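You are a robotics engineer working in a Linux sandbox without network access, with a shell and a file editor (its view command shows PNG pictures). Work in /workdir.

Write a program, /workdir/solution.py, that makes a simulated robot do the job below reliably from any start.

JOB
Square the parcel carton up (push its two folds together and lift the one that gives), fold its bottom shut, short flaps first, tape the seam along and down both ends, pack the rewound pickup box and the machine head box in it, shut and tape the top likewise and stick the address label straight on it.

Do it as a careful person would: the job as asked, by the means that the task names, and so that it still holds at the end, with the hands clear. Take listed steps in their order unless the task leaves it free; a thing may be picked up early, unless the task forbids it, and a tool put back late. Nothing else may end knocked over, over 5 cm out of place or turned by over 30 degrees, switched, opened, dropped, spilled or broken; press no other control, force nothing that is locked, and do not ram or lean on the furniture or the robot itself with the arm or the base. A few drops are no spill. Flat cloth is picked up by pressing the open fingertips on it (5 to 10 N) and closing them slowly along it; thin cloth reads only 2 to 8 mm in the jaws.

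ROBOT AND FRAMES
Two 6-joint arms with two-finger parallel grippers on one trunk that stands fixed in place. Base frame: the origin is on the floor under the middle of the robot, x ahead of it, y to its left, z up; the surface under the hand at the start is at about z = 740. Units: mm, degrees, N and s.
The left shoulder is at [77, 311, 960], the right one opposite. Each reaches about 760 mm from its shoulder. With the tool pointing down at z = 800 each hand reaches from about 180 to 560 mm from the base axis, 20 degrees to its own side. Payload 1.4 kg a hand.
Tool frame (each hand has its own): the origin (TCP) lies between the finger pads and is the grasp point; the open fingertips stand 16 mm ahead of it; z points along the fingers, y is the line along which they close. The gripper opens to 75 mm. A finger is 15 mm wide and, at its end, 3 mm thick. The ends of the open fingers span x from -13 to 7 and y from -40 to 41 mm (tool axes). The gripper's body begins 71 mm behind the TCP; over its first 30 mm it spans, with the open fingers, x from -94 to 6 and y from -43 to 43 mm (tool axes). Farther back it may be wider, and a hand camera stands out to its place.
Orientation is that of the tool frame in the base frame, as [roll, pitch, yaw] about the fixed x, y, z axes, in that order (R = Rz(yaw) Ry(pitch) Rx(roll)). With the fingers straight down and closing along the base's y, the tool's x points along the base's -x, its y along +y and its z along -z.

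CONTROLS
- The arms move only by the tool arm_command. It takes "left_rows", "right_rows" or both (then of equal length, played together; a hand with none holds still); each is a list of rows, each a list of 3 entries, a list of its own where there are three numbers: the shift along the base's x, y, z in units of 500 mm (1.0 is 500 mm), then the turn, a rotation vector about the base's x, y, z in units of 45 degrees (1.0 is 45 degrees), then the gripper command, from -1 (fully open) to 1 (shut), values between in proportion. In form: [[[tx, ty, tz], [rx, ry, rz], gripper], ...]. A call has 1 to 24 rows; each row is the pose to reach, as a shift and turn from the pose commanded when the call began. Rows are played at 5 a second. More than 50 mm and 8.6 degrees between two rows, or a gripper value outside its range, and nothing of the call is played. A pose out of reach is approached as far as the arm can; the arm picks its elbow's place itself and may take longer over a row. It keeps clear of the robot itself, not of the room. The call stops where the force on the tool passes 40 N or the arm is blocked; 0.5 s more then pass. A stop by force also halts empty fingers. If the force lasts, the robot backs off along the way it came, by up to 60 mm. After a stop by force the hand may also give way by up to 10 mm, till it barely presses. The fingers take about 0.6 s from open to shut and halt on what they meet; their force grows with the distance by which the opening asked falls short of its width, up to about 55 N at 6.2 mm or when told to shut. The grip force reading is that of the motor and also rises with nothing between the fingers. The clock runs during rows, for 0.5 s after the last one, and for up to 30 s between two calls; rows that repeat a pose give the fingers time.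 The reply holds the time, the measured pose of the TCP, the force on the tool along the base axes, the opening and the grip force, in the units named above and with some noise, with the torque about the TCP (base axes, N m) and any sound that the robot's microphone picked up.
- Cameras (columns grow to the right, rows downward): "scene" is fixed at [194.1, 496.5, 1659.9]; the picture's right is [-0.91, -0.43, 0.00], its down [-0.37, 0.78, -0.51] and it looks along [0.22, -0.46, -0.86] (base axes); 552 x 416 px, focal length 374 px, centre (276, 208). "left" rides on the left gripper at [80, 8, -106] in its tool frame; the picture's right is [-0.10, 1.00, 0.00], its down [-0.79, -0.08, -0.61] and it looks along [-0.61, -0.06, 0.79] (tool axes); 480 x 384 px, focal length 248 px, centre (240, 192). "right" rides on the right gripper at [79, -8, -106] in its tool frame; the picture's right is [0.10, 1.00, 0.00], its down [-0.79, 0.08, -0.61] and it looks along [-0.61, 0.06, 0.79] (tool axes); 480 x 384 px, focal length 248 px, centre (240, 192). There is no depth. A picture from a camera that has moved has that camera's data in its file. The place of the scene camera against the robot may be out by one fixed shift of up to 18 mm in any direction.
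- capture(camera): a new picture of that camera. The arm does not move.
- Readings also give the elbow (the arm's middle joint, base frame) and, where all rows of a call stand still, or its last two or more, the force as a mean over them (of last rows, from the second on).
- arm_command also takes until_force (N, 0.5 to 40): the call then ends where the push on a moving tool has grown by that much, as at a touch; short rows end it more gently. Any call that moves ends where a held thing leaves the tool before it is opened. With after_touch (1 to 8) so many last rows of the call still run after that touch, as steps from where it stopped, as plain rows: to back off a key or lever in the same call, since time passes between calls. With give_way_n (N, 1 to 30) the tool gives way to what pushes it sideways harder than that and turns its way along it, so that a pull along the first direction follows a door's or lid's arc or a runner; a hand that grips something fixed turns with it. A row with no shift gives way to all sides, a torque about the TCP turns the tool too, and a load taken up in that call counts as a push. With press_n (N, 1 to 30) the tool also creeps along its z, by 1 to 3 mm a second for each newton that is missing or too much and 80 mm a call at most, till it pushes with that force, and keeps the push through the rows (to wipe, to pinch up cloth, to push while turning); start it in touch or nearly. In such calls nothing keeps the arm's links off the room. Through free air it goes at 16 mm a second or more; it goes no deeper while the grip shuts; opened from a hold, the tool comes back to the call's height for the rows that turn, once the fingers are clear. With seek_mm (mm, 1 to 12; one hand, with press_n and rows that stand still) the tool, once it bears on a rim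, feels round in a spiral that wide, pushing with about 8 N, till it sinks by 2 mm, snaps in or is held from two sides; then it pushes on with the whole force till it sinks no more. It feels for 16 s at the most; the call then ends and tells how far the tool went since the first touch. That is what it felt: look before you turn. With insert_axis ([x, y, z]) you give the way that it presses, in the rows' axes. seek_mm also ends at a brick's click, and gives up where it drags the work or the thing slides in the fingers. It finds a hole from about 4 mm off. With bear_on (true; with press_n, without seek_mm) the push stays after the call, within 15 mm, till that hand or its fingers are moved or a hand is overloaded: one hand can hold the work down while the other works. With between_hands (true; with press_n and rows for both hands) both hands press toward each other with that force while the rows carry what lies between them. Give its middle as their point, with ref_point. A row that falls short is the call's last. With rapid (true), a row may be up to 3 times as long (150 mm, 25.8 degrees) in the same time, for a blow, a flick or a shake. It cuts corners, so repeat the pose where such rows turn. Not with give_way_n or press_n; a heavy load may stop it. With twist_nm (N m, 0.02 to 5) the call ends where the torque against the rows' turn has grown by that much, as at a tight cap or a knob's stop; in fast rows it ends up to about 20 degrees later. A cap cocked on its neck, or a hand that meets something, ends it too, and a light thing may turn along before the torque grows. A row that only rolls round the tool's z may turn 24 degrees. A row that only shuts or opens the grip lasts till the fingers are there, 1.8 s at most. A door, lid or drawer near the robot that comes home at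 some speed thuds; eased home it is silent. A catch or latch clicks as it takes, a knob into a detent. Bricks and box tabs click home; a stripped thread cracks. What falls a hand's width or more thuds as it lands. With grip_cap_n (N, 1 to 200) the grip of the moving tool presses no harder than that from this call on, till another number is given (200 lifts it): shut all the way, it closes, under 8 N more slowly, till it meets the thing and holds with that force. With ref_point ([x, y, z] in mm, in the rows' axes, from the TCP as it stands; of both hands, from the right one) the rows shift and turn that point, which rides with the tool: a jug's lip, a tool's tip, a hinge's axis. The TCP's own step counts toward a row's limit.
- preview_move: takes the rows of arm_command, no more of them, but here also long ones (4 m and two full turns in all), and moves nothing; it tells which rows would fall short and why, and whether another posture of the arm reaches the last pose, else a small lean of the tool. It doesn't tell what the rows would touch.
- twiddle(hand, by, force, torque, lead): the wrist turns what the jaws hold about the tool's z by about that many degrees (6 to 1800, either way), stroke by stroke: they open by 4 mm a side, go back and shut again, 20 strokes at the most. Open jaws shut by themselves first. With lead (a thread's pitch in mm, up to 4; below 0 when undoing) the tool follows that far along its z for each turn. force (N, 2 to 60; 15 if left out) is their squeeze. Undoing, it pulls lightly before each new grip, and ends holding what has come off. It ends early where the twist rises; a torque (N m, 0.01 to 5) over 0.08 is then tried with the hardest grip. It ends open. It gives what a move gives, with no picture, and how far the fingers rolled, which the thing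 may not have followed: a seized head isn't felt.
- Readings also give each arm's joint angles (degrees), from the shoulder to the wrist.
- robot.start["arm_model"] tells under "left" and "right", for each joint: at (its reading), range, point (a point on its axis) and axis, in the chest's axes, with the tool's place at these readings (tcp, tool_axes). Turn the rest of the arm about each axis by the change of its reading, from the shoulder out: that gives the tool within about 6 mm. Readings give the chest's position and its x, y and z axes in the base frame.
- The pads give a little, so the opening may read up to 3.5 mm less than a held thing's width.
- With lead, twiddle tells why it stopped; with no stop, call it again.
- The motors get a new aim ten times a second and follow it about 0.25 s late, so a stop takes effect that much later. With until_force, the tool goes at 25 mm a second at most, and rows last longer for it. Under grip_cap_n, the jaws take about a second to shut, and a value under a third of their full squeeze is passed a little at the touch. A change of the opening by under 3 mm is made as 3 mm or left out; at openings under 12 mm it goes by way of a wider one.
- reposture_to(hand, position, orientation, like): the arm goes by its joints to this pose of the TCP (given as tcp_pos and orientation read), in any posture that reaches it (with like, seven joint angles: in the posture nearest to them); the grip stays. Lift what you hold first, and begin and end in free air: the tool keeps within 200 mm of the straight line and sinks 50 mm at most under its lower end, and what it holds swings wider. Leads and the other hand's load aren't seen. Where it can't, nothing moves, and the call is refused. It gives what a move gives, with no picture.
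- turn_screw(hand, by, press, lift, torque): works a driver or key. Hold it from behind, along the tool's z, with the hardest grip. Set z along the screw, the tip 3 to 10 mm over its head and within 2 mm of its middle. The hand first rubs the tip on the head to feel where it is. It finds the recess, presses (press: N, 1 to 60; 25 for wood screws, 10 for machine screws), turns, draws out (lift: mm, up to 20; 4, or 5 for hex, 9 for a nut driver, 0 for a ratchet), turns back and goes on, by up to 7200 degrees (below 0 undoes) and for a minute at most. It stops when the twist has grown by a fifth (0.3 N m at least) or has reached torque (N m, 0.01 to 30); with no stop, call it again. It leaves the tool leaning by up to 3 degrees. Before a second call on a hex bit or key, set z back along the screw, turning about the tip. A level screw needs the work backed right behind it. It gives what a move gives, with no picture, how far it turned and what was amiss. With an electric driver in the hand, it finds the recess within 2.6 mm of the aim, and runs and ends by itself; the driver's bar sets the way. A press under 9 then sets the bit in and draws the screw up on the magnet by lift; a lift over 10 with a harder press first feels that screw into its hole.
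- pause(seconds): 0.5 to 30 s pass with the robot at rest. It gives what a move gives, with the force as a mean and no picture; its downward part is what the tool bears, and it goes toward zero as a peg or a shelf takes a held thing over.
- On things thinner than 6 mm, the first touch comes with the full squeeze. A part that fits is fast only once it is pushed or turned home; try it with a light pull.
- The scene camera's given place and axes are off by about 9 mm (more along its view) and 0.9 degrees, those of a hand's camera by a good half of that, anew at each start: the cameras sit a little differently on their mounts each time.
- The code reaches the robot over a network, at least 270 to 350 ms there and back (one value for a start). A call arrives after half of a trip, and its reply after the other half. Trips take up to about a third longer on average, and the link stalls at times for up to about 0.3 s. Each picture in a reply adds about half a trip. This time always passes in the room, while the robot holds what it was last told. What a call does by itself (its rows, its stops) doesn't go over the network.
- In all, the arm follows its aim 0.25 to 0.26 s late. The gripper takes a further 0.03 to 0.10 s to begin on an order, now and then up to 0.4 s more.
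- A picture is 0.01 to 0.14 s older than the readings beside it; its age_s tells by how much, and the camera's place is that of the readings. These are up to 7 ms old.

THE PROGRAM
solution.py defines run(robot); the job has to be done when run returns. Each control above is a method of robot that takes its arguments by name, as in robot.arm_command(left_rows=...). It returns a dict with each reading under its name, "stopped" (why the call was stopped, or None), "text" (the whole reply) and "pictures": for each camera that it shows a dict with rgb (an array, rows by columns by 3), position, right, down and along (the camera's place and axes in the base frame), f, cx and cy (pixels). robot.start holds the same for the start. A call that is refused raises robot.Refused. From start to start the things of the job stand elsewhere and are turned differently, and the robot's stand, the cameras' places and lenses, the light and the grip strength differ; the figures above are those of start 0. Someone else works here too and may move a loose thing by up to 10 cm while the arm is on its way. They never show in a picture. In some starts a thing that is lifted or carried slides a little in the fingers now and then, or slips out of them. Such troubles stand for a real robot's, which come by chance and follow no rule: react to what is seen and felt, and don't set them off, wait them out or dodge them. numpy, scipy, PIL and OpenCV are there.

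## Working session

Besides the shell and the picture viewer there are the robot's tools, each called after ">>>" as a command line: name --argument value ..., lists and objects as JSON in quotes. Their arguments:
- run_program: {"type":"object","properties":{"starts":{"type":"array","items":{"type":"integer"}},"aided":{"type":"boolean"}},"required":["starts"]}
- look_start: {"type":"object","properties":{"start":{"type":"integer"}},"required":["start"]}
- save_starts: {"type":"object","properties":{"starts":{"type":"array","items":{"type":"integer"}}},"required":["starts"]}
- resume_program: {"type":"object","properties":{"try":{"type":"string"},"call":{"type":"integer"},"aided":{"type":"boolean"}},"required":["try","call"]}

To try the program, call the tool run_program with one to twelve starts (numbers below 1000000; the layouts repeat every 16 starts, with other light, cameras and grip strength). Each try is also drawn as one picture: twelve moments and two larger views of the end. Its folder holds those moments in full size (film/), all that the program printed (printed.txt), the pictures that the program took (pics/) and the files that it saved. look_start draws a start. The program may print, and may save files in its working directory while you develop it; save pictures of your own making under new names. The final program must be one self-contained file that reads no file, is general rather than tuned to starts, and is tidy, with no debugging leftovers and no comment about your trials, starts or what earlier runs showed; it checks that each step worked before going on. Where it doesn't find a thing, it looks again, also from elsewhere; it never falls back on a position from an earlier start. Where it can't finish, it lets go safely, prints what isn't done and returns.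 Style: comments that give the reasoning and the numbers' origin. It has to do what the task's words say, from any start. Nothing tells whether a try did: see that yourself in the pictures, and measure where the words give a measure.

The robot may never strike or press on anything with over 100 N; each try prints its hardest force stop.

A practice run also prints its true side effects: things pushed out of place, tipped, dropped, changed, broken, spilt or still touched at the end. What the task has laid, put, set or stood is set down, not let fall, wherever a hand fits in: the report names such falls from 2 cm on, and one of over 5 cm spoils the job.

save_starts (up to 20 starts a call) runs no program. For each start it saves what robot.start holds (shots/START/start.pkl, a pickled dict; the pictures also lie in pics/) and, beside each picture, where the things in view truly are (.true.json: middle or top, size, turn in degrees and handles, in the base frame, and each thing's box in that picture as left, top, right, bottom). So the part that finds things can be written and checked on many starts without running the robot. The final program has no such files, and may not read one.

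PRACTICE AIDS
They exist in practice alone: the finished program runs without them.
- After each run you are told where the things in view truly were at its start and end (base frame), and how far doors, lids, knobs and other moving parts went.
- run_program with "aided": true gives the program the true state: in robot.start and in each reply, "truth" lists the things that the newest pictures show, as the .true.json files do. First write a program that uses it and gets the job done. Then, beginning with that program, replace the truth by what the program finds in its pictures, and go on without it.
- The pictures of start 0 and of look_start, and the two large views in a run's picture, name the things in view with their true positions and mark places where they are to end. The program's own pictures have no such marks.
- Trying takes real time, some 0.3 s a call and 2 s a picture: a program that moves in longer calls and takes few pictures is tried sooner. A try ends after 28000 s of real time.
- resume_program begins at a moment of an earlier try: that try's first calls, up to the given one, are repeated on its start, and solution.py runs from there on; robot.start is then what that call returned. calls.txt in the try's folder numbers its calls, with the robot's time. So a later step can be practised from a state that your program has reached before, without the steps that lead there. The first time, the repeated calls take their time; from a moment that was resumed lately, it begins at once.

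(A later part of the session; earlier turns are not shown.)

```bash
cd /workdir; cat core.py
```

```text
import functools
import itertools
from collections import namedtuple

import cv2
import numpy as np
from scipy.optimize import least_squares
from scipy.sparse.csgraph import dijkstra
from scipy.spatial.transform import Rotation


# ---------------------------------------------------------------- geometry

def V(*a):
    return np.array(a, float)


X, Y, Z = np.eye(3)
HANDS = ('left', 'right')
TABLE = 740.0


def unit(v):
    return np.asarray(v, float) / np.linalg.norm(v)


def sin(deg):
    return np.sin(np.radians(deg))


def cos(deg):
    return np.cos(np.radians(deg))


def exp(turn):
    """Rotation matrix of a rotation vector in degrees."""
    return Rotation.from_rotvec(np.radians(turn)).as_matrix()


def log(R):
    return np.degrees(Rotation.from_matrix(R).as_rotvec())


def Rz(deg):
    return exp(Z * deg)


def heading(deg):
    return V(cos(deg), sin(deg), 0)


def azimuth(v):
    return np.degrees(np.arctan2(v[1], v[0]))


def wrap(deg, period=360):
    return (deg + period / 2) % period - period / 2


def frame(z, x):
    """Axes with this z, and x as near to the given one as can be."""
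    z = unit(z)
    x = unit(x - z * (x @ z))
    return np.stack([x, np.cross(z, x), z], 1)


def blend(A, B, t):
    return exp(log(B @ A.T) * t) @ A


DOWN = frame(-Z, -X)


def tool(az, tilt, roll=0):
    """Fingers leaning by tilt from straight down toward az; at roll 0 the camera trails."""
    return Rz(az) @ exp(-Y * tilt) @ DOWN @ Rz(roll)


Box = namedtuple('Box', 'c R size')


def box_distance(P, box):
    d = np.abs((P - box.c) @ box.R) - np.asarray(box.size) / 2
    return np.linalg.norm(np.maximum(d, 0), axis=-1) + np.minimum(d.max(-1), 0)


# ---------------------------------------------------------------- the arms

# Link lengths and joint ranges as robot.start["arm_model"] gives them.
BASE = {'left': V(60, 300, 960), 'right': V(60, -300, 960)}
UPPER, FORE, WRIST, CRANK = 264.0, 252.2, 74.0, 13.76
HAND = V(44, 0, 166.3)
Q_MIN, Q_MAX = V(-140, -88, 2, -88, -88, -118), V(140, 118, 175, 88, 88, 118)
# Each joint is a spring (N m/rad): torque reading over deflection.
STIFFNESS = V(80, 80, 80, 10, 10, 10)
TIP = V(0, 0, 16)


def ik(hand, p, R):
    """Joint angles, least margin to a limit (degrees) and points along the links; takes stacks."""
    W = p - R @ HAND - BASE[hand]
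    a = np.arctan2(W[..., 1], W[..., 0])
    ca, sa = np.cos(a), np.sin(a)

    def in_plane(v):
        return ca * v[..., 0] + sa * v[..., 1], ca * v[..., 1] - sa * v[..., 0], v[..., 2]

    def point(r, z):
        return BASE[hand] + np.stack([(20 + r) * ca, (20 + r) * sa, z], -1)

    zx, zy, zz = in_plane(R[..., 2])
    xx, xy, xz = in_plane(R[..., 0])
    yaw, pitch = np.arcsin(np.clip(zy, -1, 1)), np.arctan2(-zz, zx)
    cp, sp = np.cos(pitch), np.sin(pitch)
    roll = np.arctan2(np.cos(yaw) * xy - np.sin(yaw) * (xx * cp - xz * sp), -xx * sp - xz * cp)
    r, z = np.hypot(W[..., 0], W[..., 1]) - 20 - WRIST * cp, W[..., 2] + WRIST * sp
    d = np.hypot(r, z)
    bend = np.arccos(np.clip((d * d - UPPER ** 2 - FORE ** 2) / (2 * UPPER * FORE), -1, 1))
    j2 = np.arctan2(r, z) - np.arctan2(FORE * np.sin(bend), UPPER + FORE * np.cos(bend))
    j3 = bend + np.radians(CRANK)
    q = np.degrees(np.stack([a, j2, j3, pitch + np.pi / 2 - j2 - j3, yaw, roll], -1))
    margin = np.minimum(np.minimum(q - Q_MIN, Q_MAX - q).min(-1), (UPPER + FORE - d) / 2)
    elbow, wrist, last = point(UPPER * np.sin(j2), UPPER * np.cos(j2)), point(r, z), W + BASE[hand]
    motor = last + 55 * np.stack([sp * ca, sp * sa, cp], -1)
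    links = np.stack([elbow, .67 * elbow + .33 * wrist, .33 * elbow + .67 * wrist, wrist, last, motor], -2)
    return q, margin, links


def fk(hand, q):
    """TCP and axes at these joint angles; takes stacks."""
    a, j2, j3, j4, yaw, roll = np.moveaxis(q, -1, 0)[..., None]
    fore, pitch = j2 + j3 - CRANK, j2 + j3 + j4 - 90
    out, side = cos(a) * X + sin(a) * Y, cos(a) * Y - sin(a) * X
    ahead, below = cos(pitch) * out - sin(pitch) * Z, -sin(pitch) * out - cos(pitch) * Z
    last = (BASE[hand] + out * (20 + UPPER * sin(j2) + FORE * sin(fore))
            + Z * (UPPER * cos(j2) + FORE * cos(fore)) + WRIST * ahead)
    z, y = cos(yaw) * ahead + sin(yaw) * side, cos(yaw) * side - sin(yaw) * ahead
    x = cos(roll) * below + sin(roll) * y
    R = np.stack([x, np.cross(z, x), z], -1)
    return last + R @ HAND, R


def jacobian(hand, q):
    """Rows: the TCP's shift (m) and turn (rad) for one radian of each joint."""
    p, R = fk(hand, q)
    A, pitch = Rz(q[0]), q[1] + q[2] + q[3] - 90
    shoulder = BASE[hand] + 20 * A[:, 0]
    elbow = shoulder + A @ V(sin(q[1]), 0, cos(q[1])) * UPPER
    last = p - R @ HAND
    wrist = last - A @ V(cos(pitch), 0, -sin(pitch)) * WRIST
    axes = np.array([Z, A[:, 1], A[:, 1], A[:, 1], A @ V(sin(pitch), 0, cos(pitch)), R[:, 2]])
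    points = np.array([BASE[hand], shoulder, elbow, wrist, last, last])
    return np.vstack([np.cross(axes, p - points).T / 1000, axes.T])


def wrench(force, arm=0 * Z):
    """Force (N) and torque (N m) about the TCP, for a force that acts arm (mm) away from it."""
    return np.r_[force, np.cross(arm, force) / 1000]


@functools.lru_cache(None)
def hand_points(hand, opening):
    """Balls (middles in tool axes, radii) that cover the fin-shaped fingers, body and camera."""
    balls = []
    for side in (-1, 1):
        for z, x0, x1, thick in [(15, -7, 6, 3), (0, -17, 7, 4), (-18, -32, 8, 7), (-38, -50, 10, 14),
                                 (-50, -68, 11, 18), (-60, -92, 12, 21), (-70, -92, 12, 21)]:
            for x in np.linspace(x0, x1, 2 + int((x1 - x0) / 30)):
                balls += [(x, side * opening / 2, z, 0), (x, side * (opening / 2 + thick), z, 0)]
    balls += [(x, y, z, 0) for x in (-90, -44, 6) for y in (-43, 0, 43) for z in (-71, -85)]
    balls += [(-44, 0, -105, 30), (-44, 0, -135, 30), (-72, 0, -95, 18), (10, 0, -110, 8),
              (45, 0, -110, 8), (82, 8 if hand == 'left' else -8, -108, 18)]
    balls = np.array(balls, float)
    return balls[:, :3], balls[:, 3]


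def arm_balls(hand, p, R, opening):
    """Balls that cover hand and arm at these poses, their radii, and the joint margin."""
    _, margin, links = ik(hand, p, R)
    P, radii = hand_points(hand, opening)
    P = p[..., None, :] + P @ np.swapaxes(R, -1, -2)
    return np.concatenate([P, links], -2), np.r_[radii, 45, 38, 38, 42, 35, 36], margin


# The robot's own platform and mast, measured in the scene camera's pictures.
BODY = [Box(V(40, 0, 873), np.eye(3), (240, 840, 40)), Box(V(-40, 0, 1300), np.eye(3), (70, 70, 850))]


def clearance(P, radii, boxes):
    """Least distance of each set of balls from the table and the boxes."""
    d = (P[..., 2] - radii).min(-1) - TABLE
    for box in boxes:
        d = np.minimum(d, (box_distance(P, box) - radii).min(-1))
    return d


def arm_boxes(hand, p, R, opening):
    """The arm as an obstacle for the other one."""
    links = ik(hand, p, R)[2]
    boxes = [Box(p + R @ V(*c), R, size) for c, size in
             [((-5, 0, -4), (26, opening + 12, 40)), ((-21, 0, -34), (62, opening + 28, 22)),
              ((-41, 0, -58), (104, opening + 42, 28)), ((-44, 0, -85), (100, 86, 30)),
              ((-44, 0, -135), (64, 64, 70)), ((50, 0, -108), (100, 44, 36))]]
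    for a, b in (BASE[hand], links[0]), (links[0], links[3]), (links[3], links[4]), (links[4], links[5]):
        boxes.append(Box((a + b) / 2, frame(b - a, V(.3, .5, .8)), (76, 76, np.linalg.norm(b - a) + 60)))
    return boxes


def find_route(hand, start, goal, opening, boxes, held=None, wanted=25):
    """Joint angles along a free way between two postures, or None. A roadmap is searched, and
    only the legs of the shortest way are checked. Near its ends the way may be as tight as they are."""
    def room(q):
        p, R = fk(hand, q)
        P, radii, margin = arm_balls(hand, p, R, opening)
        if held is not None:
            P = np.concatenate([P, p[:, None] + held[0] @ np.swapaxes(R, 1, 2)], 1)
            radii = np.r_[radii, held[1]]
        return np.where(margin > min(3, tightest), clearance(P, radii, boxes), -99), p

    def leg(a, b):
        return a + (b - a) * np.linspace(0, 1, 2 + int(np.abs(b - a) @ lever / 22))[:, None]

    def free(q):
        d, p = room(q)
        near = [e - 2 + .25 * np.linalg.norm(p - at, axis=1) for e, at in zip(ends, places)]
        return d >= np.minimum(wanted, np.minimum(*near))

    lever = V(8, 8, 7, 4, 3, 2)  # about the mm that the hand moves for a degree of each joint
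    tightest = min(ik(hand, *fk(hand, q))[1] for q in (start, goal)) - 1
    ends, places = room(np.array([start, goal]))
    random = np.random.default_rng(0)
    for count in 0, 120, 500:
        nodes = [start, goal]
        for q in start, goal:
            p, R = fk(hand, q)
            for back, up in itertools.product((0, 40, 90), (0, 40, 90, 160)):
                nodes.append(ik(hand, p - R[:, 2] * back + Z * up, R)[0])
        t = random.random((count, 1))
        around = start + (goal - start) * t + random.normal(size=(count, 6)) * V(18, 18, 22, 22, 20, 25)
        nodes = np.vstack([nodes, around + V(0, -12, -5, 0, 0, 0)])
        keep = free(nodes) & (nodes > Q_MIN).all(1) & (nodes < Q_MAX).all(1)
        keep[:2] = True
        nodes = nodes[keep]
        cost = np.linalg.norm((nodes[:, None] - nodes) * lever, axis=2) + 40
        checked = set()
        for _ in range(40 + count):
            length, before = dijkstra(cost, indices=0, return_predecessors=True)
            if not np.isfinite(length[1]):
                break
            route = [1]
            while route[0]:
                route.insert(0, before[route[0]])
            for i, j in zip(route, route[1:]):
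                if (i, j) not in checked and not free(leg(nodes[i], nodes[j])).all():
                    cost[i, j] = cost[j, i] = 0
                    break
                checked.add((i, j))
            else:
                return np.vstack([leg(nodes[i], nodes[j])[1:] for i, j in zip(route, route[1:])])
    return None


# A wanted state of a hand: TCP, axes, opening (mm) and the wrench that it is to exert.
Way = namedtuple('Way', 'p R opening push', defaults=(None,) * 4)
FREE = np.zeros(6)


def fill(last, way):
    """What a way leaves out stays as it was."""
    return Way(*(a if b is None else b for a, b in zip(last, way)))


class Arms:
    """Plays wanted poses on the robot. The joints are springs, so a push or a carried weight
    is made by commanding each joint beyond its wanted angle by torque / stiffness."""

    def __init__(self, robot):
        self.robot, self.reply = robot, robot.start
        self.load = {h: (0.0, 0 * Z) for h in HANDS}
        self.sent = {h: self.pose(h) for h in HANDS}
        self.want = {h: Way(*self.pose(h), 75, FREE) for h in HANDS}

    def call(self, name, **args):
        reply = getattr(self.robot, name)(**args)
        if 'left_tcp_pos' in reply:
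            self.reply = reply
        return reply

    def pose(self, hand):
        R = Rotation.from_euler('xyz', self.reply[hand + '_orientation'], degrees=True).as_matrix()
        return np.array(self.reply[hand + '_tcp_pos'], float), R

    def opening(self, hand):
        return self.reply[hand + '_opening']

    def weight(self, hand, R):
        newtons, middle = self.load[hand]
        return wrench(newtons * Z, R @ middle)

    def command(self, hand, way):
        q = ik(hand, way.p, way.R)[0]
        J = jacobian(hand, q)
        bend = J.T @ (way.push + self.weight(hand, way.R)) / STIFFNESS
        # The robot calls an arm blocked once its command lies some 75 mm from it.
        bend *= .06 / max(.06, np.linalg.norm(J[:3] @ bend))
        return fk(hand, np.clip(q + np.degrees(bend), Q_MIN + 1, Q_MAX - 1))

    def line(self, hand, ways, step=35, turn=7, start=None):
        """Rows along straight lines through these ways; what a way leaves out stays as it was."""
        rows, last = [], start or self.want[hand]
        for way in ways:
            way = fill(last, way)
            spin = log(way.R @ last.R.T)
            n = int(np.ceil(max(1, np.linalg.norm(way.p - last.p) / step, np.linalg.norm(spin) / turn,
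                                np.linalg.norm(way.push[:3] - last.push[:3]) / 2.5)))
            for t in np.arange(1, n + 1) / n:
                rows.append(Way(last.p + (way.p - last.p) * t, exp(spin * t) @ last.R, way.opening,
                                last.push + (way.push - last.push) * t))
            last = way
        return rows

    def play(self, paths, **options):
        """Plays rows for one hand or both together; returns why it was stopped, or None."""
        paths = {h: list(itertools.accumulate(rows, fill, initial=self.want[h]))[1:] for h, rows in paths.items()}
        n = max(len(rows) for rows in paths.values())
        steps, last = [], dict(self.sent)
        for i in range(n):
            ways = {h: rows[min(i, len(rows) - 1)] for h, rows in paths.items()}
            poses = {h: self.command(h, way) for h, way in ways.items()}
            parts = int(np.ceil(max(max(1, np.linalg.norm(p - last[h][0]) / 48,
                                        np.linalg.norm(log(R @ last[h][1].T)) / 8.3)
                                    for h, (p, R) in poses.items())))
            for t in np.arange(1, parts + 1) / parts:
                steps.append({h: (last[h][0] + (p - last[h][0]) * t, blend(last[h][1], R, t), ways[h])
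                              for h, (p, R) in poses.items()})
            last.update(poses)
        for i in range(0, len(steps), 24):
            chunk = steps[i:i + 24]
            rows = {h + '_rows': [[((s[h][0] - self.sent[h][0]) / 500).tolist(),
                                   (log(s[h][1] @ self.sent[h][1].T) / 45).tolist(),
                                   float(np.clip(1 - s[h][2].opening / 37.5, -1, 1))] for s in chunk]
                    for h in paths}
            reply = self.call('arm_command', **rows, **options)
            for h in paths:
                self.sent[h], self.want[h] = chunk[-1][h][:2], chunk[-1][h][2]
            if reply['stopped'] or 'as far as the arm can' in reply['text']:
                self.recover(paths)
                return reply['stopped'] or 'out of reach'
        return None

    def recover(self, hands):
        """After a stop the commanded pose isn't told; the motors' torque shows where it lies."""
        self.call('pause', seconds=1)
        for h in hands:
            p, R = self.pose(h)
            q = ik(h, p, R)[0]
            felt = np.r_[self.reply.get(h + '_mean force', self.reply[h + '_contact_force']),
                         self.reply[h + '_torque']]
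            self.sent[h] = fk(h, q - np.degrees(jacobian(h, q).T @ felt / STIFFNESS))
            self.want[h] = Way(p, R, self.want[h].opening, FREE)

    def move(self, hand, *ways, step=35, turn=7, **options):
        return self.play({hand: self.line(hand, ways, step, turn)}, **options)

    def move_both(self, left, right, step=35, turn=7):
        return self.play({'left': self.line('left', left, step, turn),
                          'right': self.line('right', right, step, turn)})

    def shift(self, hand, by, **options):
        return self.move(hand, Way(self.want[hand].p + by), **options)

    def grip(self, hand, opening, **options):
        way = self.want[hand]._replace(opening=opening)
        return self.play({hand: [way] * 3}, **options)

    def error(self, hand):
        """How far the hand is from where it is wanted: shift (mm) and turn (degrees)."""
        (p, R), want = self.pose(hand), self.want[hand]
        return p - want.p, log(R @ want.R.T)

    def exerted(self, hand, point=TIP):
        """The force (N) that the hand exerts at this point of the tool, from the springs' deflection."""
        p, R = self.pose(hand)
        q = ik(hand, p, R)[0]
        J = jacobian(hand, q)
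        torque = STIFFNESS * np.radians(ik(hand, *self.sent[hand])[0] - q) - J.T @ self.weight(hand, R)
        A = J.T @ np.array([wrench(e, R @ point) for e in np.eye(3)]).T
        friction = V(.8, .8, .8, .15, .15, .15)
        return np.linalg.lstsq(A / friction[:, None], torque / friction, rcond=None)[0]
```

```bash
cd /workdir; cat dev.py ex.py gun.py sv.py sq.py dry.py tools.py solution.py
```

```text
import pickle, core
from core import *
np.set_printoptions(precision=1, suppress=True, linewidth=200)
class Dev(Arms):
    n=0; verbose=True; strict=True
    def __init__(s,robot):
        s.truth={}; super().__init__(robot); s.take(robot.start)
    def take(s,r):
        for t in r.get('truth',[]) or []: s.truth[t['name']]=t
    def call(s,name,**k):
        s.n+=1; r=super().call(name,**k); s.take(r)
        if name=='arm_command':
            x=[l for l in r['text'].split('\n') if not l.startswith(('left_','right_','chest','time','left joints','right joints'))]
            if x or r['stopped']: print(f'  #{s.n} NOTE',r['stopped'],str(x)[:260])
        return r
    def cap(s,c): return s.call('capture',camera=c)['pictures'][c]
    def play(s,paths,**k):
        for h,rows in paths.items():
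            q,m,_=ik(h,np.array([w.p for w in rows]),np.array([w.R for w in rows]))
            if m.min()<0: print('  UNREACHABLE',h,m.argmin(),len(m),q[m.argmin()].round(),m.min().round())
        r=super().play(paths,**k)
        if r and s.strict: raise RuntimeError(r)
        if s.verbose:
            for h in paths: s.show(h)
        return r
    def show(s,h):
        p,R=s.pose(h); e,t=s.error(h)
        print(f"#{s.n} t{s.reply['time']:.0f} {h[0]}",p.round(),'e',e,t,'F',s.exerted(h),'op',s.opening(h),'m',ik(h,*s.sent[h])[1].round())
    def save(s,tag):
        d=dict(s.__dict__); d.pop('robot'); d['reply']={k:v for k,v in s.reply.items() if k!='pictures'}
        pickle.dump(d,open(f'state_{tag}.pkl','wb')); print('== saved',tag,'call',s.n)
    @classmethod
    def restore(cls,robot,path):
        s=cls.__new__(cls); d=pickle.load(open(path,'rb')); s.robot=robot
        if 'cmd' in d:
            s.reply=d['r']; s.n=d['n']; s.truth=d['truth']; s.sent=dict(d['cmd']); s.load={h:(0.,0*Z) for h in HANDS}
            s.want={h:Way(*s.sent[h],(1-d['g'][h])*37.5,FREE) for h in HANDS}
        else: s.__dict__.update(d)
        s.take(robot.start); return s
    def ang(s):
        t=s.truth.get('parcel carton',{})
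        print('   ',' '.join(f"{n[14]}{n.split()[3][0].upper()}={t['now']:.0f}" for n,t in sorted(s.truth.items()) if n.startswith('parcel carton ') and 'now' in t and not n.endswith(('back wall','right wall')) and abs(t['now'])>2.5),[int(x) for x in t.get('centre',[])],t.get('yaw'),t.get('tilt'))
def hop(b,goals,lift=90,opening=None):
    P={}
    for h,(p,R) in goals.items():
        w=b.want[h]; q0=ik(h,w.p+Z*lift,w.R)[0]; q1=ik(h,p+Z*lift,R)[0]
        P[h]=b.line(h,[Way(*fk(h,q0+(q1-q0)*t),opening,FREE) for t in np.linspace(0,1,2+int(np.abs(q1-q0).max()/7))]+[Way(p,R)],step=30)
    return b.play(P)
OTHER={'left':'right','right':'left'}
def tbox(t,grow=0): return Box(np.array(t['centre'],float),Rz(t['yaw']),np.array(t['size'])+grow)
def leaflet_box(c,yaw):
    n=heading(yaw+90); s=unit(n*96+Z*265); return Box(V(c[0],c[1],872)-n*48+n*20,frame(s,heading(yaw)),(420,44,282))
def room(b,skip=()):
    B=list(BODY)
    for n,t in b.truth.items():
        if n in('red tape gun','olive work board','label feeder','rewound pickup box','machine head box') and n not in skip: B.append(tbox(t))
    t=b.truth.get('carton leaflet',{'centre':[738,-174],'yaw':-94}); B.append(leaflet_box(t['centre'],t['yaw']))
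    return B
def other(b,h):
    o=OTHER[h]; return arm_boxes(o,*b.want[o][:2],b.want[o].opening)
def go(b,h,p,R,opening=None,boxes=(),held=None,skip=(),slow=1):
    w=b.want[h]; op=w.opening if opening is None else opening
    Q=find_route(h,ik(h,w.p,w.R)[0],ik(h,p,R)[0],max(op,w.opening),room(b,skip)+list(boxes)+other(b,h),held)
    if Q is None: raise RuntimeError('no route')
    Q=np.vstack([Q[:-1][::2//slow],Q[-1:]])
    return b.play({h:[Way(a,c,op,FREE) for a,c in zip(*fk(h,Q))]})
def cam_in_tool(h):
    s=1 if h=='left' else -1
    return V(80,8*s,-106),frame(V(-.61,-.06*s,.79),V(-.1*s,1,0))
def view(b,h,target,dirs,dists,boxes=(),held=None,up=18,opening=75):
    """best reachable pose that shows the target, looking along one of dirs"""
    o,K=cam_in_tool(h); K=K@exp(X*up); P=[];RR=[];pen=[]
    for i,d in enumerate(dirs):
        for j,r in enumerate(dists):
            for roll in range(0,360,15):
                R=frame(d,V(.3,.5,.8))@Rz(roll)@K.T; P.append(target-unit(d)*r-R@o); RR.append(R); pen.append(2*i+2*j)
    P,RR=np.array(P),np.array(RR); Q,r,m=arm_balls(h,P,RR,opening)
    if held is not None: Q=np.concatenate([Q,P[:,None]+held[0]@np.swapaxes(RR,1,2)],1); r=np.r_[r,held[1]]
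    d=clearance(Q,r,room(b,['red tape gun']*(held is not None))+list(boxes)+other(b,h))
    sc=np.minimum(np.minimum(m*3,d),40)-np.array(pen)-500*(m<3); i=sc.argmax(); print('view',h,m[i].round(),d[i].round()); return P[i],RR[i]
def dirv(az,el): return heading(az)*cos(el)-Z*sin(el)
from dev import *
def plan_squeeze(h,poses,u,w,lo,hi,opening=50,als=(15,25,35,45,55,65)):
    e1=V(0,0,1); e2=np.cross(u,e1); G=list(itertools.product(als,range(0,360,10),(1,-1))); R=[]
    for al,th,sg in G:
        e=e1*cos(th)+e2*sin(th); R.append(frame(-u*cos(al)+e*sin(al),sg*(e*cos(al)+u*sin(al))))
    R=np.array(R); p=u*w-R@TIP; P,r=hand_points(h,opening); Q=p[:,None]+P@np.swapaxes(R,1,2)
    d=box_distance(Q,Box((lo+hi)/2,np.eye(3),hi-lo))-r; free=d[:,P[:,2]<-30].min(1)>6
    c=np.array([x[0] for x in poses]); C=np.array([x[1] for x in poses])
    Q,r,m=arm_balls(h,np.einsum('tjk,gk->gtj',C,p)+c,C[None]@R[:,None],opening)
    sc=np.where(free,np.minimum(m.min(1),(Q[...,2]-r).min((1,2))-750),-99); i=sc.argmax()
    print(h,'squeeze',G[i],round(sc[i])); return p[i],R[i]
def quarter(b,c0,C0,c1,C1,axis,lo,hi,N=15):
    corners=np.array(list(itertools.product(*zip(lo,hi)))); poses=[]
    for t in np.linspace(0,1,19):
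        C=blend(C0,C1,t); c=c0+(c1-c0)*t; c[2]=740-(corners@C.T)[:,2].min()+min(20,300*t,300*(1-t)); poses.append((c,C))
    ul=np.eye(3)[axis]*np.sign(C0[1,axis]); w=hi[axis]+4
    U={'left':ul,'right':-ul}; G={h:plan_squeeze(h,poses[::3],U[h],w,lo,hi) for h in U}
    def at(h,P,d=0,N=N,dz=0):
        R=P[1]@G[h][1]; return Way(P[0]+P[1]@(G[h][0]+U[h]*d)+Z*dz,R,50,wrench(-N*P[1]@U[h],R@TIP))
    def both(f,**k): b.move_both(f('left'),f('right'),**k); b.cap('scene'); b.ang()
    hop(b,{h:at(h,poses[0],30)[:2] for h in U},opening=50)
    both(lambda h:[at(h,poses[0],0,0),at(h,poses[0])],step=6); b.save('bite')
    both(lambda h:[at(h,P) for P in poses[1:4]],step=10)
    if b.truth['parcel carton']['centre'][2]<760: return
    both(lambda h:[at(h,P) for P in poses[4:10]],step=10)
    both(lambda h:[at(h,P) for P in poses[10:]]+[at(h,poses[-1],dz=-5)],step=10)
    both(lambda h:[at(h,poses[-1],0,0,-3),at(h,poses[-1],30,0,-3)],step=8)
def carton(b):
    t=b.truth['parcel carton inside']; C=Rz(t['yaw']); c=np.array(t['top'])+C[:,1]*44.5; c[2]=740
    return c,t['yaw'],C
L2,W2,H2,FL=110,75,50.5,76
CORN=np.array(list(itertools.product((-L2,L2),(-W2,W2),(-H2-FL,H2+FL))))
def rest(c,C,corners=CORN):
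    return V(c[0],c[1],740-(corners@C.T)[:,2].min())
def pinch(c,C,beta,s,sg,off=0,depth=20):
    F=C@exp(-X*beta); z=-F[:,2]*cos(s)+F[:,0]*sin(s)
    return c+C@V(off,W2-1.7,H2)+F[:,2]*(FL-depth),frame(z,sg*np.cross(F[:,1],z))
def tip_path(c0,yaw0,c1,yaw1,b0,s,sg,off=0):
    out=[]
    for t in np.linspace(0,1,16):
        a=heading(yaw0); C=exp(-a*90*t)@np.stack([a,Z,np.cross(a,Z)],1); 
        out.append(pinch(rest(c0+(c1-c0)*t*0+heading(yaw0+90)*60*t,C),C,b0*(1-t),s,sg,off))
    cm=c0+heading(yaw0+90)*60
    for t in np.linspace(0,1,10)[1:]:
        C=Rz(yaw0+(yaw1-yaw0)*t); out.append(pinch(rest(cm+(c1-cm)*t,C),C,0,s,sg,off))
    return out
def tip_path(c0,yaw0,c1,yaw1,b0,s,sg,off=0,b1=0):
    out=[]
    for t in np.linspace(0,1,19):
        k=np.clip(t*1.3-.1,0,1); a=heading(yaw0+(yaw1-yaw0)*k); C=exp(-a*90*t)@np.stack([a,Z,np.cross(a,Z)],1); 
        out.append(pinch(rest(c0+(c1-c0)*k,C),C,b0*(1-t)+b1*t,s,sg,off))
    return out
# flaps: name -> (outward side vector in carton axes, half length, hinge distance, hinge height)
SIDES={'a+':(X,72,L2+1.7,H2-4),'a-':(-X,72,L2+1.7,H2-4),'w+':(Y,107,W2+1.7,H2),'w-':(-Y,107,W2+1.7,H2)}
def flap_point(c,C,k,ang,r,along=0,out=0):
    n,_,d,h=SIDES[k]; e=Z*cos(ang)-n*sin(ang); f=n*cos(ang)+Z*sin(ang)
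    return c+C@(n*d+Z*h+e*r+f*out+np.cross(Z,n)*along)
def flap_box(c,C,k,ang):
    n,l,d,h=SIDES[k]; e=Z*cos(ang)-n*sin(ang)
    return Box(flap_point(c,C,k,ang,FL/2),C@frame(e,np.cross(Z,n)),(2*l,3.5,FL))
def wall_boxes(c,C):
    return [Box(c+C@(n*d-Z*38),C@frame(Z,np.cross(Z,n)),(2*l+6,3.5,2*H2+76)) for n,l,d,h in SIDES.values()]
GRID=[(az,t,r) for t in range(0,81,10) for az in (range(-180,180,15) if t else [0]) for r in range(-180,180,15)]
GR=np.array([tool(*g) for g in GRID])
def best_R(h,tips,obst,opening=0,touch=None,extra=None,verbose=True):
    tips=np.array(tips); p=tips[None]-(GR@TIP)[:,None]; R=np.broadcast_to(GR[:,None],p.shape+(3,))
    m=ik(h,p,R)[1].min(1); I=np.where(m>4)[0]
    Q,r,_=arm_balls(h,p[I],R[I],opening); P,_=hand_points(h,opening); far=np.r_[P[:,2]<-10,[True]*6]
    d=np.full(len(I),99.)
    for t in range(len(tips)):
        for B in obst[t]: d=np.minimum(d,(box_distance(Q[:,t],B)-r)[:,far].min(1))
        if touch: d=np.minimum(d,(box_distance(Q[:,t],touch[t])-r)[:,far].min(1)+12)
    d=np.minimum(d,(Q[...,2]-r)[...,far].min((1,2))-745)
    sc=np.minimum(m[I],d)+.2*np.minimum(m[I],25)+.2*np.minimum(d,25)
    if extra: sc=sc+extra(GR[I])
    j=sc.argmax(); print(h,'R',GRID[I[j]],'margin',m[I[j]].round(),'clear',d[j].round()); return GR[I[j]]
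def standing(b,top=False):
    T=b.truth; f,k=T['parcel carton']['centre'],T['parcel carton back wall']['centre']
    return (np.array(f,float)+k)/2,Rz(T['parcel carton']['yaw'])
def fold(b,h,c,C,k,state,end=120,r=62,along=0,angs=None):
    A=np.r_[-22,np.linspace(0,end,9)]
    tips=[flap_point(c,C,k,a,r,along,3) for a in A]
    others=[flap_box(c,C,j,v) for j,v in state.items() if j!=k]+wall_boxes(c,C)
    R=best_R(h,tips,[others]*len(A),touch=[flap_box(c,C,k,max(a,0)) for a in A])
    return [(t-R@TIP,R) for t in tips]
def hinge_pt(c,C,k,n_,z_,along=0):
    n,_,d,h=SIDES[k]; return c+C@(n*(d+n_)+Z*(h+z_)+np.cross(Z,n)*along)
def stroke(b,c,C,k,R,end=125,r=55,along=0,n0=25,look=True):
    T=lambda n_,z_:Way(hinge_pt(c,C,k,n_,z_,along)-R@TIP,R,0)
    hop(b,{'right':T(n0,90)[:2]},lift=10,opening=0)
    def rep():
        if look: b.cap('scene'); b.ang()
    b.move('right',T(n0,45),T((n0-r)/2+8,27),step=8); rep()
    b.move('right',T(-r,4),step=8); rep()
    b.move('right',*[T(-r*sin(a),r*cos(a)+4) for a in np.linspace(90,end,4)],step=8); rep()
    b.move('right',T(-r+10,45),step=15); rep()
    b.move('right',T(-r+10,95),step=25)
def lean(az,t): return exp(-heading(az+90)*t)
def fold2(b,c,C,S,jobs,end,steps=(1,4,7),hold=False):
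    A=np.r_[-22,np.linspace(0,end,9)]; r=np.interp(A,[60,120],[62,52]); P={}; 
    for h,(k,along) in jobs.items():
        tips=[flap_point(c,C,k,a,rr,along,3) for a,rr in zip(A,r)]
        ks=[j for j,_ in jobs.values()]; side=Box(c+C[:,0]*(300 if h=='left' else -300),C,(600,900,900))
        obst=[[flap_box(c,C,j,max(a,0) if j in ks else v) for j,v in S.items() if j!=k]+wall_boxes(c,C)+[side] for a in A]
        R=best_R(h,tips,obst,touch=[flap_box(c,C,k,max(a,0)) for a in A]); P[h]=[(t-R@TIP,R) for t in tips]
    if b is None: return
    hop(b,{h:(P[h][0][0]+Z*10,P[h][0][1]) for h in P},lift=35,opening=0)
    for i in steps:
        b.move_both(*[[Way(*x) for x in P[h][i:i+3]] for h in HANDS],step=8); b.cap('scene'); b.ang()
    if hold: return
    b.move_both(*[[Way(P[h][-1][0]-P[h][-1][1][:,2]*30+Z*50),Way(P[h][-1][0]-P[h][-1][1][:,2]*70+Z*70)] for h in HANDS],step=15); b.cap('scene'); b.ang()
def track(b,P,cap=10,gain=.9,look=1):
    n=len(next(iter(P.values()))); F={h:b.want[h].push[:3] for h in P}
    for i in range(n):
        b.play({h:b.line(h,[Way(*P[h][i],None,wrench(F[h],P[h][i][1]@TIP))],step=10) for h in P})
        for h in P:
            f=F[h]+gain*(b.exerted(h)-F[h]); F[h]=f*min(1,cap/np.linalg.norm(f))
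        if look and (i%look==look-1 or i==n-1):
            b.cap('scene'); print(i,*[f"{h[0]} e{b.error(h)[0]} F{b.exerted(h)}" for h in P],end=''); b.ang()
def arcs(c,C,S,jobs,A,R=None):
    r=np.interp(A,[60,120],[62,55]); P={}
    for h,(k,along) in jobs.items():
        tips=[flap_point(c,C,k,a,rr,along,3) for a,rr in zip(A,r)]
        ks=[j for j,_ in jobs.values()]; side=Box(c+C[:,0]*(300 if h=='left' else -300),C,(600,900,900))
        obst=[[flap_box(c,C,j,max(a,0) if j in ks else v) for j,v in S.items() if j!=k]+wall_boxes(c,C)+[side]*(len(jobs)>1) for a in A]
        Rh=best_R(h,tips[::2],obst[::2],touch=[flap_box(c,C,k,max(a,0)) for a in A[::2]]) if R is None else R[h]; P[h]=[(t-Rh@TIP,Rh) for t in tips]
    return P
def pinch_flap(h,c,C,k,ang=0,along=0,depth=20,skews=range(-60,61,15)):
    B=flap_box(c,C,k,ang); p=flap_point(c,C,k,ang,FL-depth,along); best=None
    for s in skews:
        for sg in(1,-1):
            z=-B.R[:,2]*cos(s)+B.R[:,0]*sin(s); R=frame(z,sg*np.cross(B.R[:,1],z))
            Q,r,m=arm_balls(h,np.array([p,p+Z*50]),np.array([R,R]),0)
            d=(Q[0]-p)@B.R[:,2]-r-depth; d=d[np.r_[hand_points(h,0)[0][:,2]<-45,[True]*6]].min()
            sc=min(m.min(),d+10)
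            if best is None or sc>best[0]: best=(sc,s,sg,R)
    print(h,'pinch',best[:3]); return p,best[3]
def hand_boxes(h,p,R):
    return [Box(p+R@V(-44,0,-110),R,(100,86,110)),Box(p+R@V(-20,0,-25),R,(60,30,80)),Box(p+R@V(55,0,-108),R,(90,36,36)),Box(p+R@V(-44,0,-200),R,(90,90,120))]
def say(b,h,tag=''):
    b.cap('scene'); print(tag,f"e{b.error(h)[0]} F{b.exerted(h)}",end=''); b.ang()
def cam(b,h,c,C,k,R,CB,th0=0,end=92,along=0,P=4):
    n=C@SIDES[k][0]; fin=R@V(-26,0,-11); corner=R@V(-7,0,16)
    W=lambda th,r,pt,F:Way(flap_point(c,C,k,th,r,along,2)-pt,R,0,wrench(-F*Z,pt))
    w=W(th0,76,fin,0); go(b,h,w.p+Z*25,R,0,CB); b.move(h,w,W(th0+4,76,fin,P*.6),*[W(t,76,fin,P) for t in np.linspace(th0+10,max(30,th0+15),3)],step=8); say(b,h,'30')
    b.move(h,*[W(t,76,fin,P) for t in (38,46,55)],step=8); say(b,h,'55')
    b.move(h,W(25,76,fin,0),Way(W(25,76,fin,0).p+Z*30),step=15); say(b,h,'up')
def deep(b,h,c,C,k,R,th0,end,wait=0,r=62,along=0):
    n=C@SIDES[k][0]; pt=R@V(5,0,16)
    W=lambda th,F:Way(flap_point(c,C,k,th,r,along,2)-pt,R,0,wrench(-F*Z+n*max(0,th-110)/15,pt))
    b.move(h,Way(W(th0,0).p+Z*20,R,0,FREE),W(th0,0),*[W(t,3.5) for t in np.linspace(th0+5,90,4)],step=8); say(b,h,'90')
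    for lo,hi in[(100,end)]*(end>100):
        b.move(h,*[W(t,4.5) for t in np.linspace(lo,hi,3)],step=8); say(b,h,hi)
    if wait: b.call('pause',seconds=wait); say(b,h,'wait')
    b.move(h,*[W(t,0) for t in np.linspace(end-10,45,4)],Way(W(45,0).p+Z*40),step=12); say(b,h,'up')
def corner_pinch(c,C,k,ang,s,sg=1,along=88,r=56):
    """left hand on the left corner of a long flap"""
    n=C@SIDES[k][0]; e=Z*cos(ang)-n*sin(ang); f=n*cos(ang)+Z*sin(ang); a=C[:,0]
    p=flap_point(c,C,k,ang,r)-a*along; z=-e*cos(s)+a*sin(s)
    return p,frame(z,-e*sg-a*sg)
def sole(c,C,dz,off,F=0,hinge=H2-4):
    R=tool(azimuth(-C[:,0]),42,180); tip=c+C@V(-57,off,hinge+2+dz)
    return Way(tip-R@V(-7,0,16),R,0,wrench(-F*Z,R@V(-50,0,-22)))
from ex import *
def gunpose(roller,t,tau):
    x=-(t*cos(tau)+Z*sin(tau)); y=-t*sin(tau)+Z*cos(tau)
    return roller,np.stack([x,y,np.cross(x,y)],1)
def gungrip(gam,gx,rev=False):
    return V(gx-142,34.5,0),exp(-Y*gam)@DOWN@Rz(180 if rev else 0)
def key(az,top,gam,gx,rev,t0=76,t1=42):
    t=heading(az); P=[];RR=[]
    for s,z,tau in[(-121,-35,t0),(-121,11,t0-10),(0,11,55),(121,11,t1),(121,-35,t1),(121,-35,t1-12)]:
        o,G=gunpose(t*s+V(0,0,top+z),t,tau); g,R=gungrip(gam,gx,rev); P.append(o+G@g); RR.append(G@R)
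    return np.array(P),np.array(RR)
def gun_truth(b):
    g=b.truth['red tape gun']; G=Rz(g['yaw']); return np.array(g['centre'])+G@V(142,-51.5,0),G
GUN=np.array([(-290,34.5,0,20),(-255,34.5,0,20),(-107,60,0,58),(-50,15,0,32),(0,0,0,28)],float)
def held_gun(gp,gR): return (GUN[:,:3]-gp)@gR,GUN[:,3]
GW=4.4; COM=V(-115,50,0)
def gunway(b,c,t,top,s,z,tau,F=0*Z,u=0):
    o,G=gunpose(V(c[0],c[1],top+z)+t*s+np.cross(Z,t)*u,t,tau); p=o+G@b.gp
    return Way(p,G@b.gR,0,wrench(F,o-p))
def gunsay(b,c,t,top,tag='',cams=('scene','left')):
    p,R=b.pose('right'); G=R@b.gR.T; o=p-G@b.gp; d=o-V(c[0],c[1],top)
    for k in cams: b.cap(k)
    print(tag,'roller s,u,z',V(d@t,d@np.cross(Z,t),d[2]),'tau',round(np.degrees(np.arcsin(-G[2,0]))),'F',b.exerted('right',-b.gp@b.gR),end=''); b.ang()
    for n,x in b.truth.items():
        if 'tape' in n and 'gun' not in n: print(x)
def roller(b):
    p,R=b.pose('right'); G=R@b.gR.T; return p-G@b.gp,G
def roll_on(b,c,t,top,steps,n,tag='',look=False,gain=.8,cap=6):
    """steps: lists of (s,z,tau,N); n = direction of the press; tangential feed-forward follows what is exerted"""
    T=np.eye(3)-np.outer(n,n); ft=T@b.want['right'].push[:3]
    for st in steps:
        b.move('right',*[gunway(b,c,t,top,s,z,tau,n*N+ft,getattr(b,'du',0)) for s,z,tau,N in st],step=8)
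        F=b.exerted('right',-b.gp@b.gR)-b.F0; ft=ft+gain*(T@F-ft); ft*=min(1,cap/max(np.linalg.norm(ft),1e-6))
        o,G=roller(b); d=o-V(c[0],c[1],top); u=np.cross(Z,t)
        print(f'#{b.n}',tag,st[-1],'at',V(d@t,d@u,d[2]),'tau',round(np.degrees(np.arcsin(-G[2,0]))),'F',V(F@t,F@u,F[2]),end='')
        if look: b.cap('scene'); b.ang()
        else: print()
def gun_boxes(o,G):
    return [Box(o+G@V(-107,60,0),G,(110,110,60)),Box(o+G@V(-30,12,0),G,(84,50,60)),Box(o+G@V(-228,34.5,0),G,(136,26,34))]
def find_hold(c,t,top,ways,gp,gR,ss=(-60,-20,20,60,90),fs=(45,62)):
    obst=[]
    for w in ways:
        G=w.R@gR.T; obst+=gun_boxes(w.p-G@gp,G)+[Box(x.c,x.R,np.array(x.size)+30) for x in arm_boxes('right',w.p,w.R,25)]
    out=[]; RR=GR[[i for i,g in enumerate(GRID) if g[1]<=50]]; GG=[g for g in GRID if g[1]<=50]
    for s in ss:
        for f in fs:
            tip=V(c[0],c[1],top)+t*s-np.cross(Z,t)*f; p=tip-RR@TIP; m=ik('left',p,RR)[1]; I=np.where(m>6)[0]
            if not len(I): continue
            Q,r,_=arm_balls('left',p[I],RR[I],0); d=clearance(Q,r,obst+BODY)
            far=np.r_[hand_points('left',0)[0][:,2]<-30,[True]*6]; d=np.minimum(d,(Q[...,2]-r-top)[:,far].min(1)+10)
            sc=np.minimum(d,m[I]*2); j=sc.argmax(); out.append((sc[j].round(),s,f,GG[I[j]],d[j].round(),m[I[j]].round(),p[I[j]],RR[I[j]]))
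    return sorted(out,key=lambda x:-x[0])
from gun import *
import time,json
def park(b,targets,hands=HANDS,boxes=()):
    eye=np.array(b.robot.start['pictures']['scene']['position']) if 'scene' in b.robot.start.get('pictures',{}) else b.eye
    D=np.array([unit(t-eye) for t in targets]); P={}
    for h in hands:
        s=1 if h=='left' else -1
        C=[(BASE[h]+heading(s*a)*r+Z*z,tool(s*a,t)) for a in range(-20,81,10) for r,z,t in[(215,0,0),(260,30,10),(200,-40,0)]]
        p,R=map(np.array,zip(*C)); Q,r,m=arm_balls(h,p,R,75); d=Q-eye
        gap=(np.linalg.norm(np.cross(d[:,:,None],D),axis=-1).min(-1)-r)
        q=ik(h,p,R)[0]; q0=ik(h,*b.want[h][:2])[0]
        sc=-np.maximum(30-gap,0).sum(1)/3-np.abs(q-q0).max(1)*.2-1e3*(m<4); i=sc.argmax()
        P[h]=[Way(*fk(h,q0+(q[i]-q0)*t),75,FREE) for t in np.linspace(0,1,2+int(np.abs(q[i]-q0).max()/7))[1:]]
        print(h,'park',q[i].round(),sc[i].round())
    b.play(P)
from sv import *
SQ=[(al,th,sg) for al in (25,35,45,55,65) for th in range(0,360,15) for sg in (1,-1)]
def squeeze_grips(h,u,half,at,lo,hi,opening=56):
    """grips (carton axes) on the wall with outward normal u"""
    e1=Z; e2=np.cross(u,e1); R=[]
    for al,th,sg in SQ:
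        e=e1*cos(th)+e2*sin(th); R.append(frame(-u*cos(al)+e*sin(al),sg*(e*cos(al)+u*sin(al))))
    R=np.array(R); corner=np.array([V(6 if s[2]<0 else -7,0,16) for s in SQ])
    p=at+u*half-np.einsum('gij,gj->gi',R,corner); P,r=hand_points(h,opening); Q=p[:,None]+P@np.swapaxes(R,1,2)
    d=box_distance(Q,Box((lo+hi)/2,np.eye(3),hi-lo))-r
    return p,R,corner,d[:,P[:,2]<-30].min(1)>7
def best_squeeze(h,poses,u,half,at,lo,hi,boxes,opening=56):
    p,R,corner,free=squeeze_grips(h,u,half,at,lo,hi,opening)
    c=np.array([x[0] for x in poses]); C=np.array([x[1] for x in poses])
    Q,r,m=arm_balls(h,np.einsum('tjk,gk->gtj',C,p)+c,C[None]@R[:,None],opening)
    d=clearance(Q,r,boxes).min(1)
    sc=np.where(free,np.minimum(np.minimum(m.min(1),d/2),20)-np.array([s[0] for s in SQ])/10,-99); i=sc.argmax()
    return p[i],R[i],corner[i],(SQ[i],m.min(1)[i].round(),d[i].round())
LO,HI=V(-113.5,-78.5,-54),V(113.5,78.5,126.5)   # bottom shut, top flaps open; origin in the middle of the walls
def tumble(c0,C0,axis,turn,c1=None,n=13,yaw=0):
    corners=np.array(list(itertools.product(*zip(LO,HI)))); out=[]; mid=(LO+HI)/2
    m0=c0+C0@mid; m1=m0 if c1 is None else c1
    for t in np.linspace(0,1,n):
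        k=np.clip((t-.1)/.8,0,1); C=Rz(yaw*k)@exp(axis*turn*k)@C0; c=m0+(m1-m0)*k-C@mid; c[2]=740-(corners@C.T)[:,2].min()+min(15,200*t,200*(1-t)); out.append((c,C))
    return out
def do_tumble(b,poses,N=7,at=V(0,0,0),skip=()):
    c0,C0=poses[0]; ul=X*np.sign(C0[1,0]); U={'left':ul,'right':-ul}; B=room(b,skip)
    G={h:best_squeeze(h,poses[::2],U[h],113.5,at,LO,HI,B) for h in U}; print({h:G[h][3] for h in G})
    def W(h,P,d=0,N=N,dz=0,up=1):
        R=P[1]@G[h][1]; return Way(P[0]+P[1]@(G[h][0]+U[h]*d)+Z*dz,R,56,wrench(-N*P[1]@U[h]+Z*up,R@G[h][2]))
    def both(f,tag,**k):
        b.move_both(f('left'),f('right'),**k); b.cap('scene'); print(tag,*[f'{h[0]} e{b.error(h)[0]} F{b.exerted(h)}' for h in U],end=''); b.ang()
    CB=[Box(c0+C0@(LO+HI)/2,C0,HI-LO)]
    for h in U: w=W(h,poses[0],25,0); go(b,h,w.p,w.R,56,CB,skip=skip)
    both(lambda h:[W(h,poses[0],0,0,up=0),W(h,poses[0],up=0)],'bite',step=8); b.save('bite')
    both(lambda h:[W(h,P) for P in poses[1:4]],'lift',step=12)
    both(lambda h:[W(h,P) for P in poses[4:8]],'mid',step=12)
    both(lambda h:[W(h,P) for P in poses[8:]]+[W(h,poses[-1],dz=-4,up=0)],'down',step=12)
    both(lambda h:[W(h,poses[-1],0,0,-2,0),W(h,poses[-1],25,0,0,0)],'off',step=8)
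def carton_pose(b):
    """middle of the walls, axes (z toward the top opening) from the truth"""
    T=b.truth; f=np.array(T['parcel carton']['centre'],float); k=np.array(T['parcel carton back wall']['centre'],float); c=(f+k)/2
    x=heading(T['parcel carton']['yaw']); ft=np.array(T['parcel carton front top flap']['pivot'],float)
    z=ft-f; z-=x*(z@x); z=unit(z); z=np.round(z) if abs(z[2])>.9 else unit(z*V(1,1,0))
    return c,frame(z,x)
"""dry run: python3 -O dry.py [start]  (hands go where they are wanted; truth stays)"""
import sys,os,pickle; sys.path.insert(0,'/workdir'); os.makedirs('/tmp/dry',exist_ok=True); os.chdir('/tmp/dry')
import dev; from dev import *
st=pickle.load(open(f'/workdir/shots/{sys.argv[1] if sys.argv[1:] else 3}/start.pkl','rb'))
class Robot: start=st; Refused=RuntimeError
def call(s,name,**k):
    s.n+=1; r=dict(s.reply); r.update(stopped=None,text='',pictures=st['pictures']); s.reply=r; return r
Dev.call=call
old=Arms.play
def play(s,paths,**k):
    r=old(s,paths,**k)
    for h in paths:
        s.reply[h+'_tcp_pos']=s.want[h].p; s.reply[h+'_orientation']=Rotation.from_matrix(s.want[h].R).as_euler('xyz',degrees=True)
    return r
Arms.play=play
import builtins; P=print
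builtins.print=lambda *a,**k:P(*a,**k) if any('UNREACH' in str(x) or str(x).startswith('!') for x in a) else None
import runpy; runpy.run_path('/workdir/solution.py')['run'](Robot()); P('dry ok')
import numpy as np, cv2, json
from PIL import Image
def load(path):
    j=json.load(open(path[:-4]+'.json'))
    j['rgb']=np.array(Image.open(path).convert('RGB'))
    return j
def proj(c,P):
    P=np.asarray(P,float); d=P-np.array(c['position'])
    z=d@np.array(c['along'])
    return np.stack([c['cx']+c['f']*(d@np.array(c['right']))/z, c['cy']+c['f']*(d@np.array(c['down']))/z],-1)
def crop(path,box,s,out):
    im=Image.open(path).convert('RGB').crop(box)
    im=im.resize((int(im.width*s),int(im.height*s)),Image.LANCZOS); im.save(out); return im
def montage(paths,cols,out,s=1.0):
    ims=[Image.open(p).convert('RGB') if isinstance(p,str) else p for p in paths]
    ims=[i.resize((int(i.width*s),int(i.height*s)),Image.LANCZOS) for i in ims]
    w=max(i.width for i in ims);h=max(i.height for i in ims)
    rows=(len(ims)+cols-1)//cols
    W=Image.new('RGB',(w*cols,h*rows))
    for k,i in enumerate(ims): W.paste(i,((k%cols)*w,(k//cols)*h))
    W.save(out)
import glob,sys
def pics(run,skip=3):
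    return sorted(glob.glob(f'/workdir/runs/{run:03d}_*/pics/*.png'))[skip:]
def sheet(run,sel=None,cols=3,s=1.0,skip=3,out='v/a.png'):
    from PIL import ImageDraw
    f=pics(run,skip)
    if sel is not None: f=[f[i] for i in sel] if not isinstance(sel,slice) else f[sel]
    ims=[]
    for p in f:
        im=Image.open(p).convert('RGB'); ImageDraw.Draw(im).text((3,3),p.split('/')[-1][:-4],fill=(255,255,0)); ims.append(im)
    montage(ims,cols,out,s); print(len(pics(run,skip)),'pics')
def rect(c,o,ex,ey,xr,yr,s=3,grid=20):
    """rectified view of the plane o+x*ex+y*ey (y up)"""
    xs=np.arange(xr[0],xr[1],1/s); ys=np.arange(yr[1],yr[0],-1/s)
    P=np.array(o,float)+xs[None,:,None]*np.array(ex,float)+ys[:,None,None]*np.array(ey,float)
    uv=proj(c,P).astype(np.float32)
    im=cv2.remap(np.ascontiguousarray(c['rgb']),uv[...,0]-.5,uv[...,1]-.5,cv2.INTER_CUBIC)
    if grid:
        o2=im.copy()
        for x in range(int(np.ceil(xr[0]/grid))*grid,int(xr[1]),grid):
            k=int((x-xr[0])*s); cv2.line(o2,(k,0),(k,im.shape[0]),(0,255,255),1)
        for y in range(int(np.ceil(yr[0]/grid))*grid,int(yr[1]),grid):
            k=int((yr[1]-y)*s); cv2.line(o2,(0,k),(im.shape[1],k),(0,255,255),1)
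        im=cv2.addWeighted(im,.7,o2,.3,0)
        for x in range(int(np.ceil(xr[0]/grid))*grid,int(xr[1]),grid): cv2.putText(im,str(x),(int((x-xr[0])*s)+2,12),0,.4,(255,255,0))
        for y in range(int(np.ceil(yr[0]/grid))*grid,int(yr[1]),grid): cv2.putText(im,str(y),(2,int((yr[1]-y)*s)-2),0,.4,(255,255,0))
    return Image.fromarray(im)
import sys; sys.path.insert(0,'/workdir')
from sq import *
def run(robot):
    b=Dev.restore(robot,'/workdir/runs/055_start3/state_gundown.pkl'); b.verbose=False
    b.move('left',Way(V(330,120,1000),tool(-40,20)),turn=7)
    for N in 4,7:
        b.cap('scene'); c,C=standing(b); a=C[:,0]; U={'left':-a,'right':a}; CB=[Box(c-Z*37,C,(230,160,180))]
        R={h:max([exp(a*10)@tool(azimuth(-U[h]),42,r) for r in(90,-90)],key=lambda r:ik(h,c+U[h]*100+Z*50,r)[1]) for h in U}
        pt={h:V(0,37.5*np.sign(R[h][:,1]@U[h]),16) for h in U}
        def W(h,d,N,dz,up=0): return Way(c+U[h]*(113.5+d)+Z*(dz+28)-R[h]@pt[h],R[h],75,wrench(-N*U[h]+Z*up,R[h]@pt[h]))
        print({h:ik(h,*W(h,0,0,0)[:2])[0].round() for h in U})
        def both(f,tag,**k):
            b.move_both(f('left'),f('right'),**k); b.cap('scene'); print(tag,*[f'{h[0]} e{b.error(h)[0]} F{b.exerted(h,pt[h])}' for h in U],end=''); b.ang()
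        for h in U: w=W(h,20,0,0); go(b,h,w.p,w.R,75,CB)
        both(lambda h:[W(h,0,0,0),W(h,0,N,0)],f'bite {N}',step=8)
        both(lambda h:[W(h,0,N,25,1)],'lift',step=8)
        both(lambda h:[W(h,0,N,0),W(h,0,0,0),W(h,25,0,10)],'off',step=8)
```

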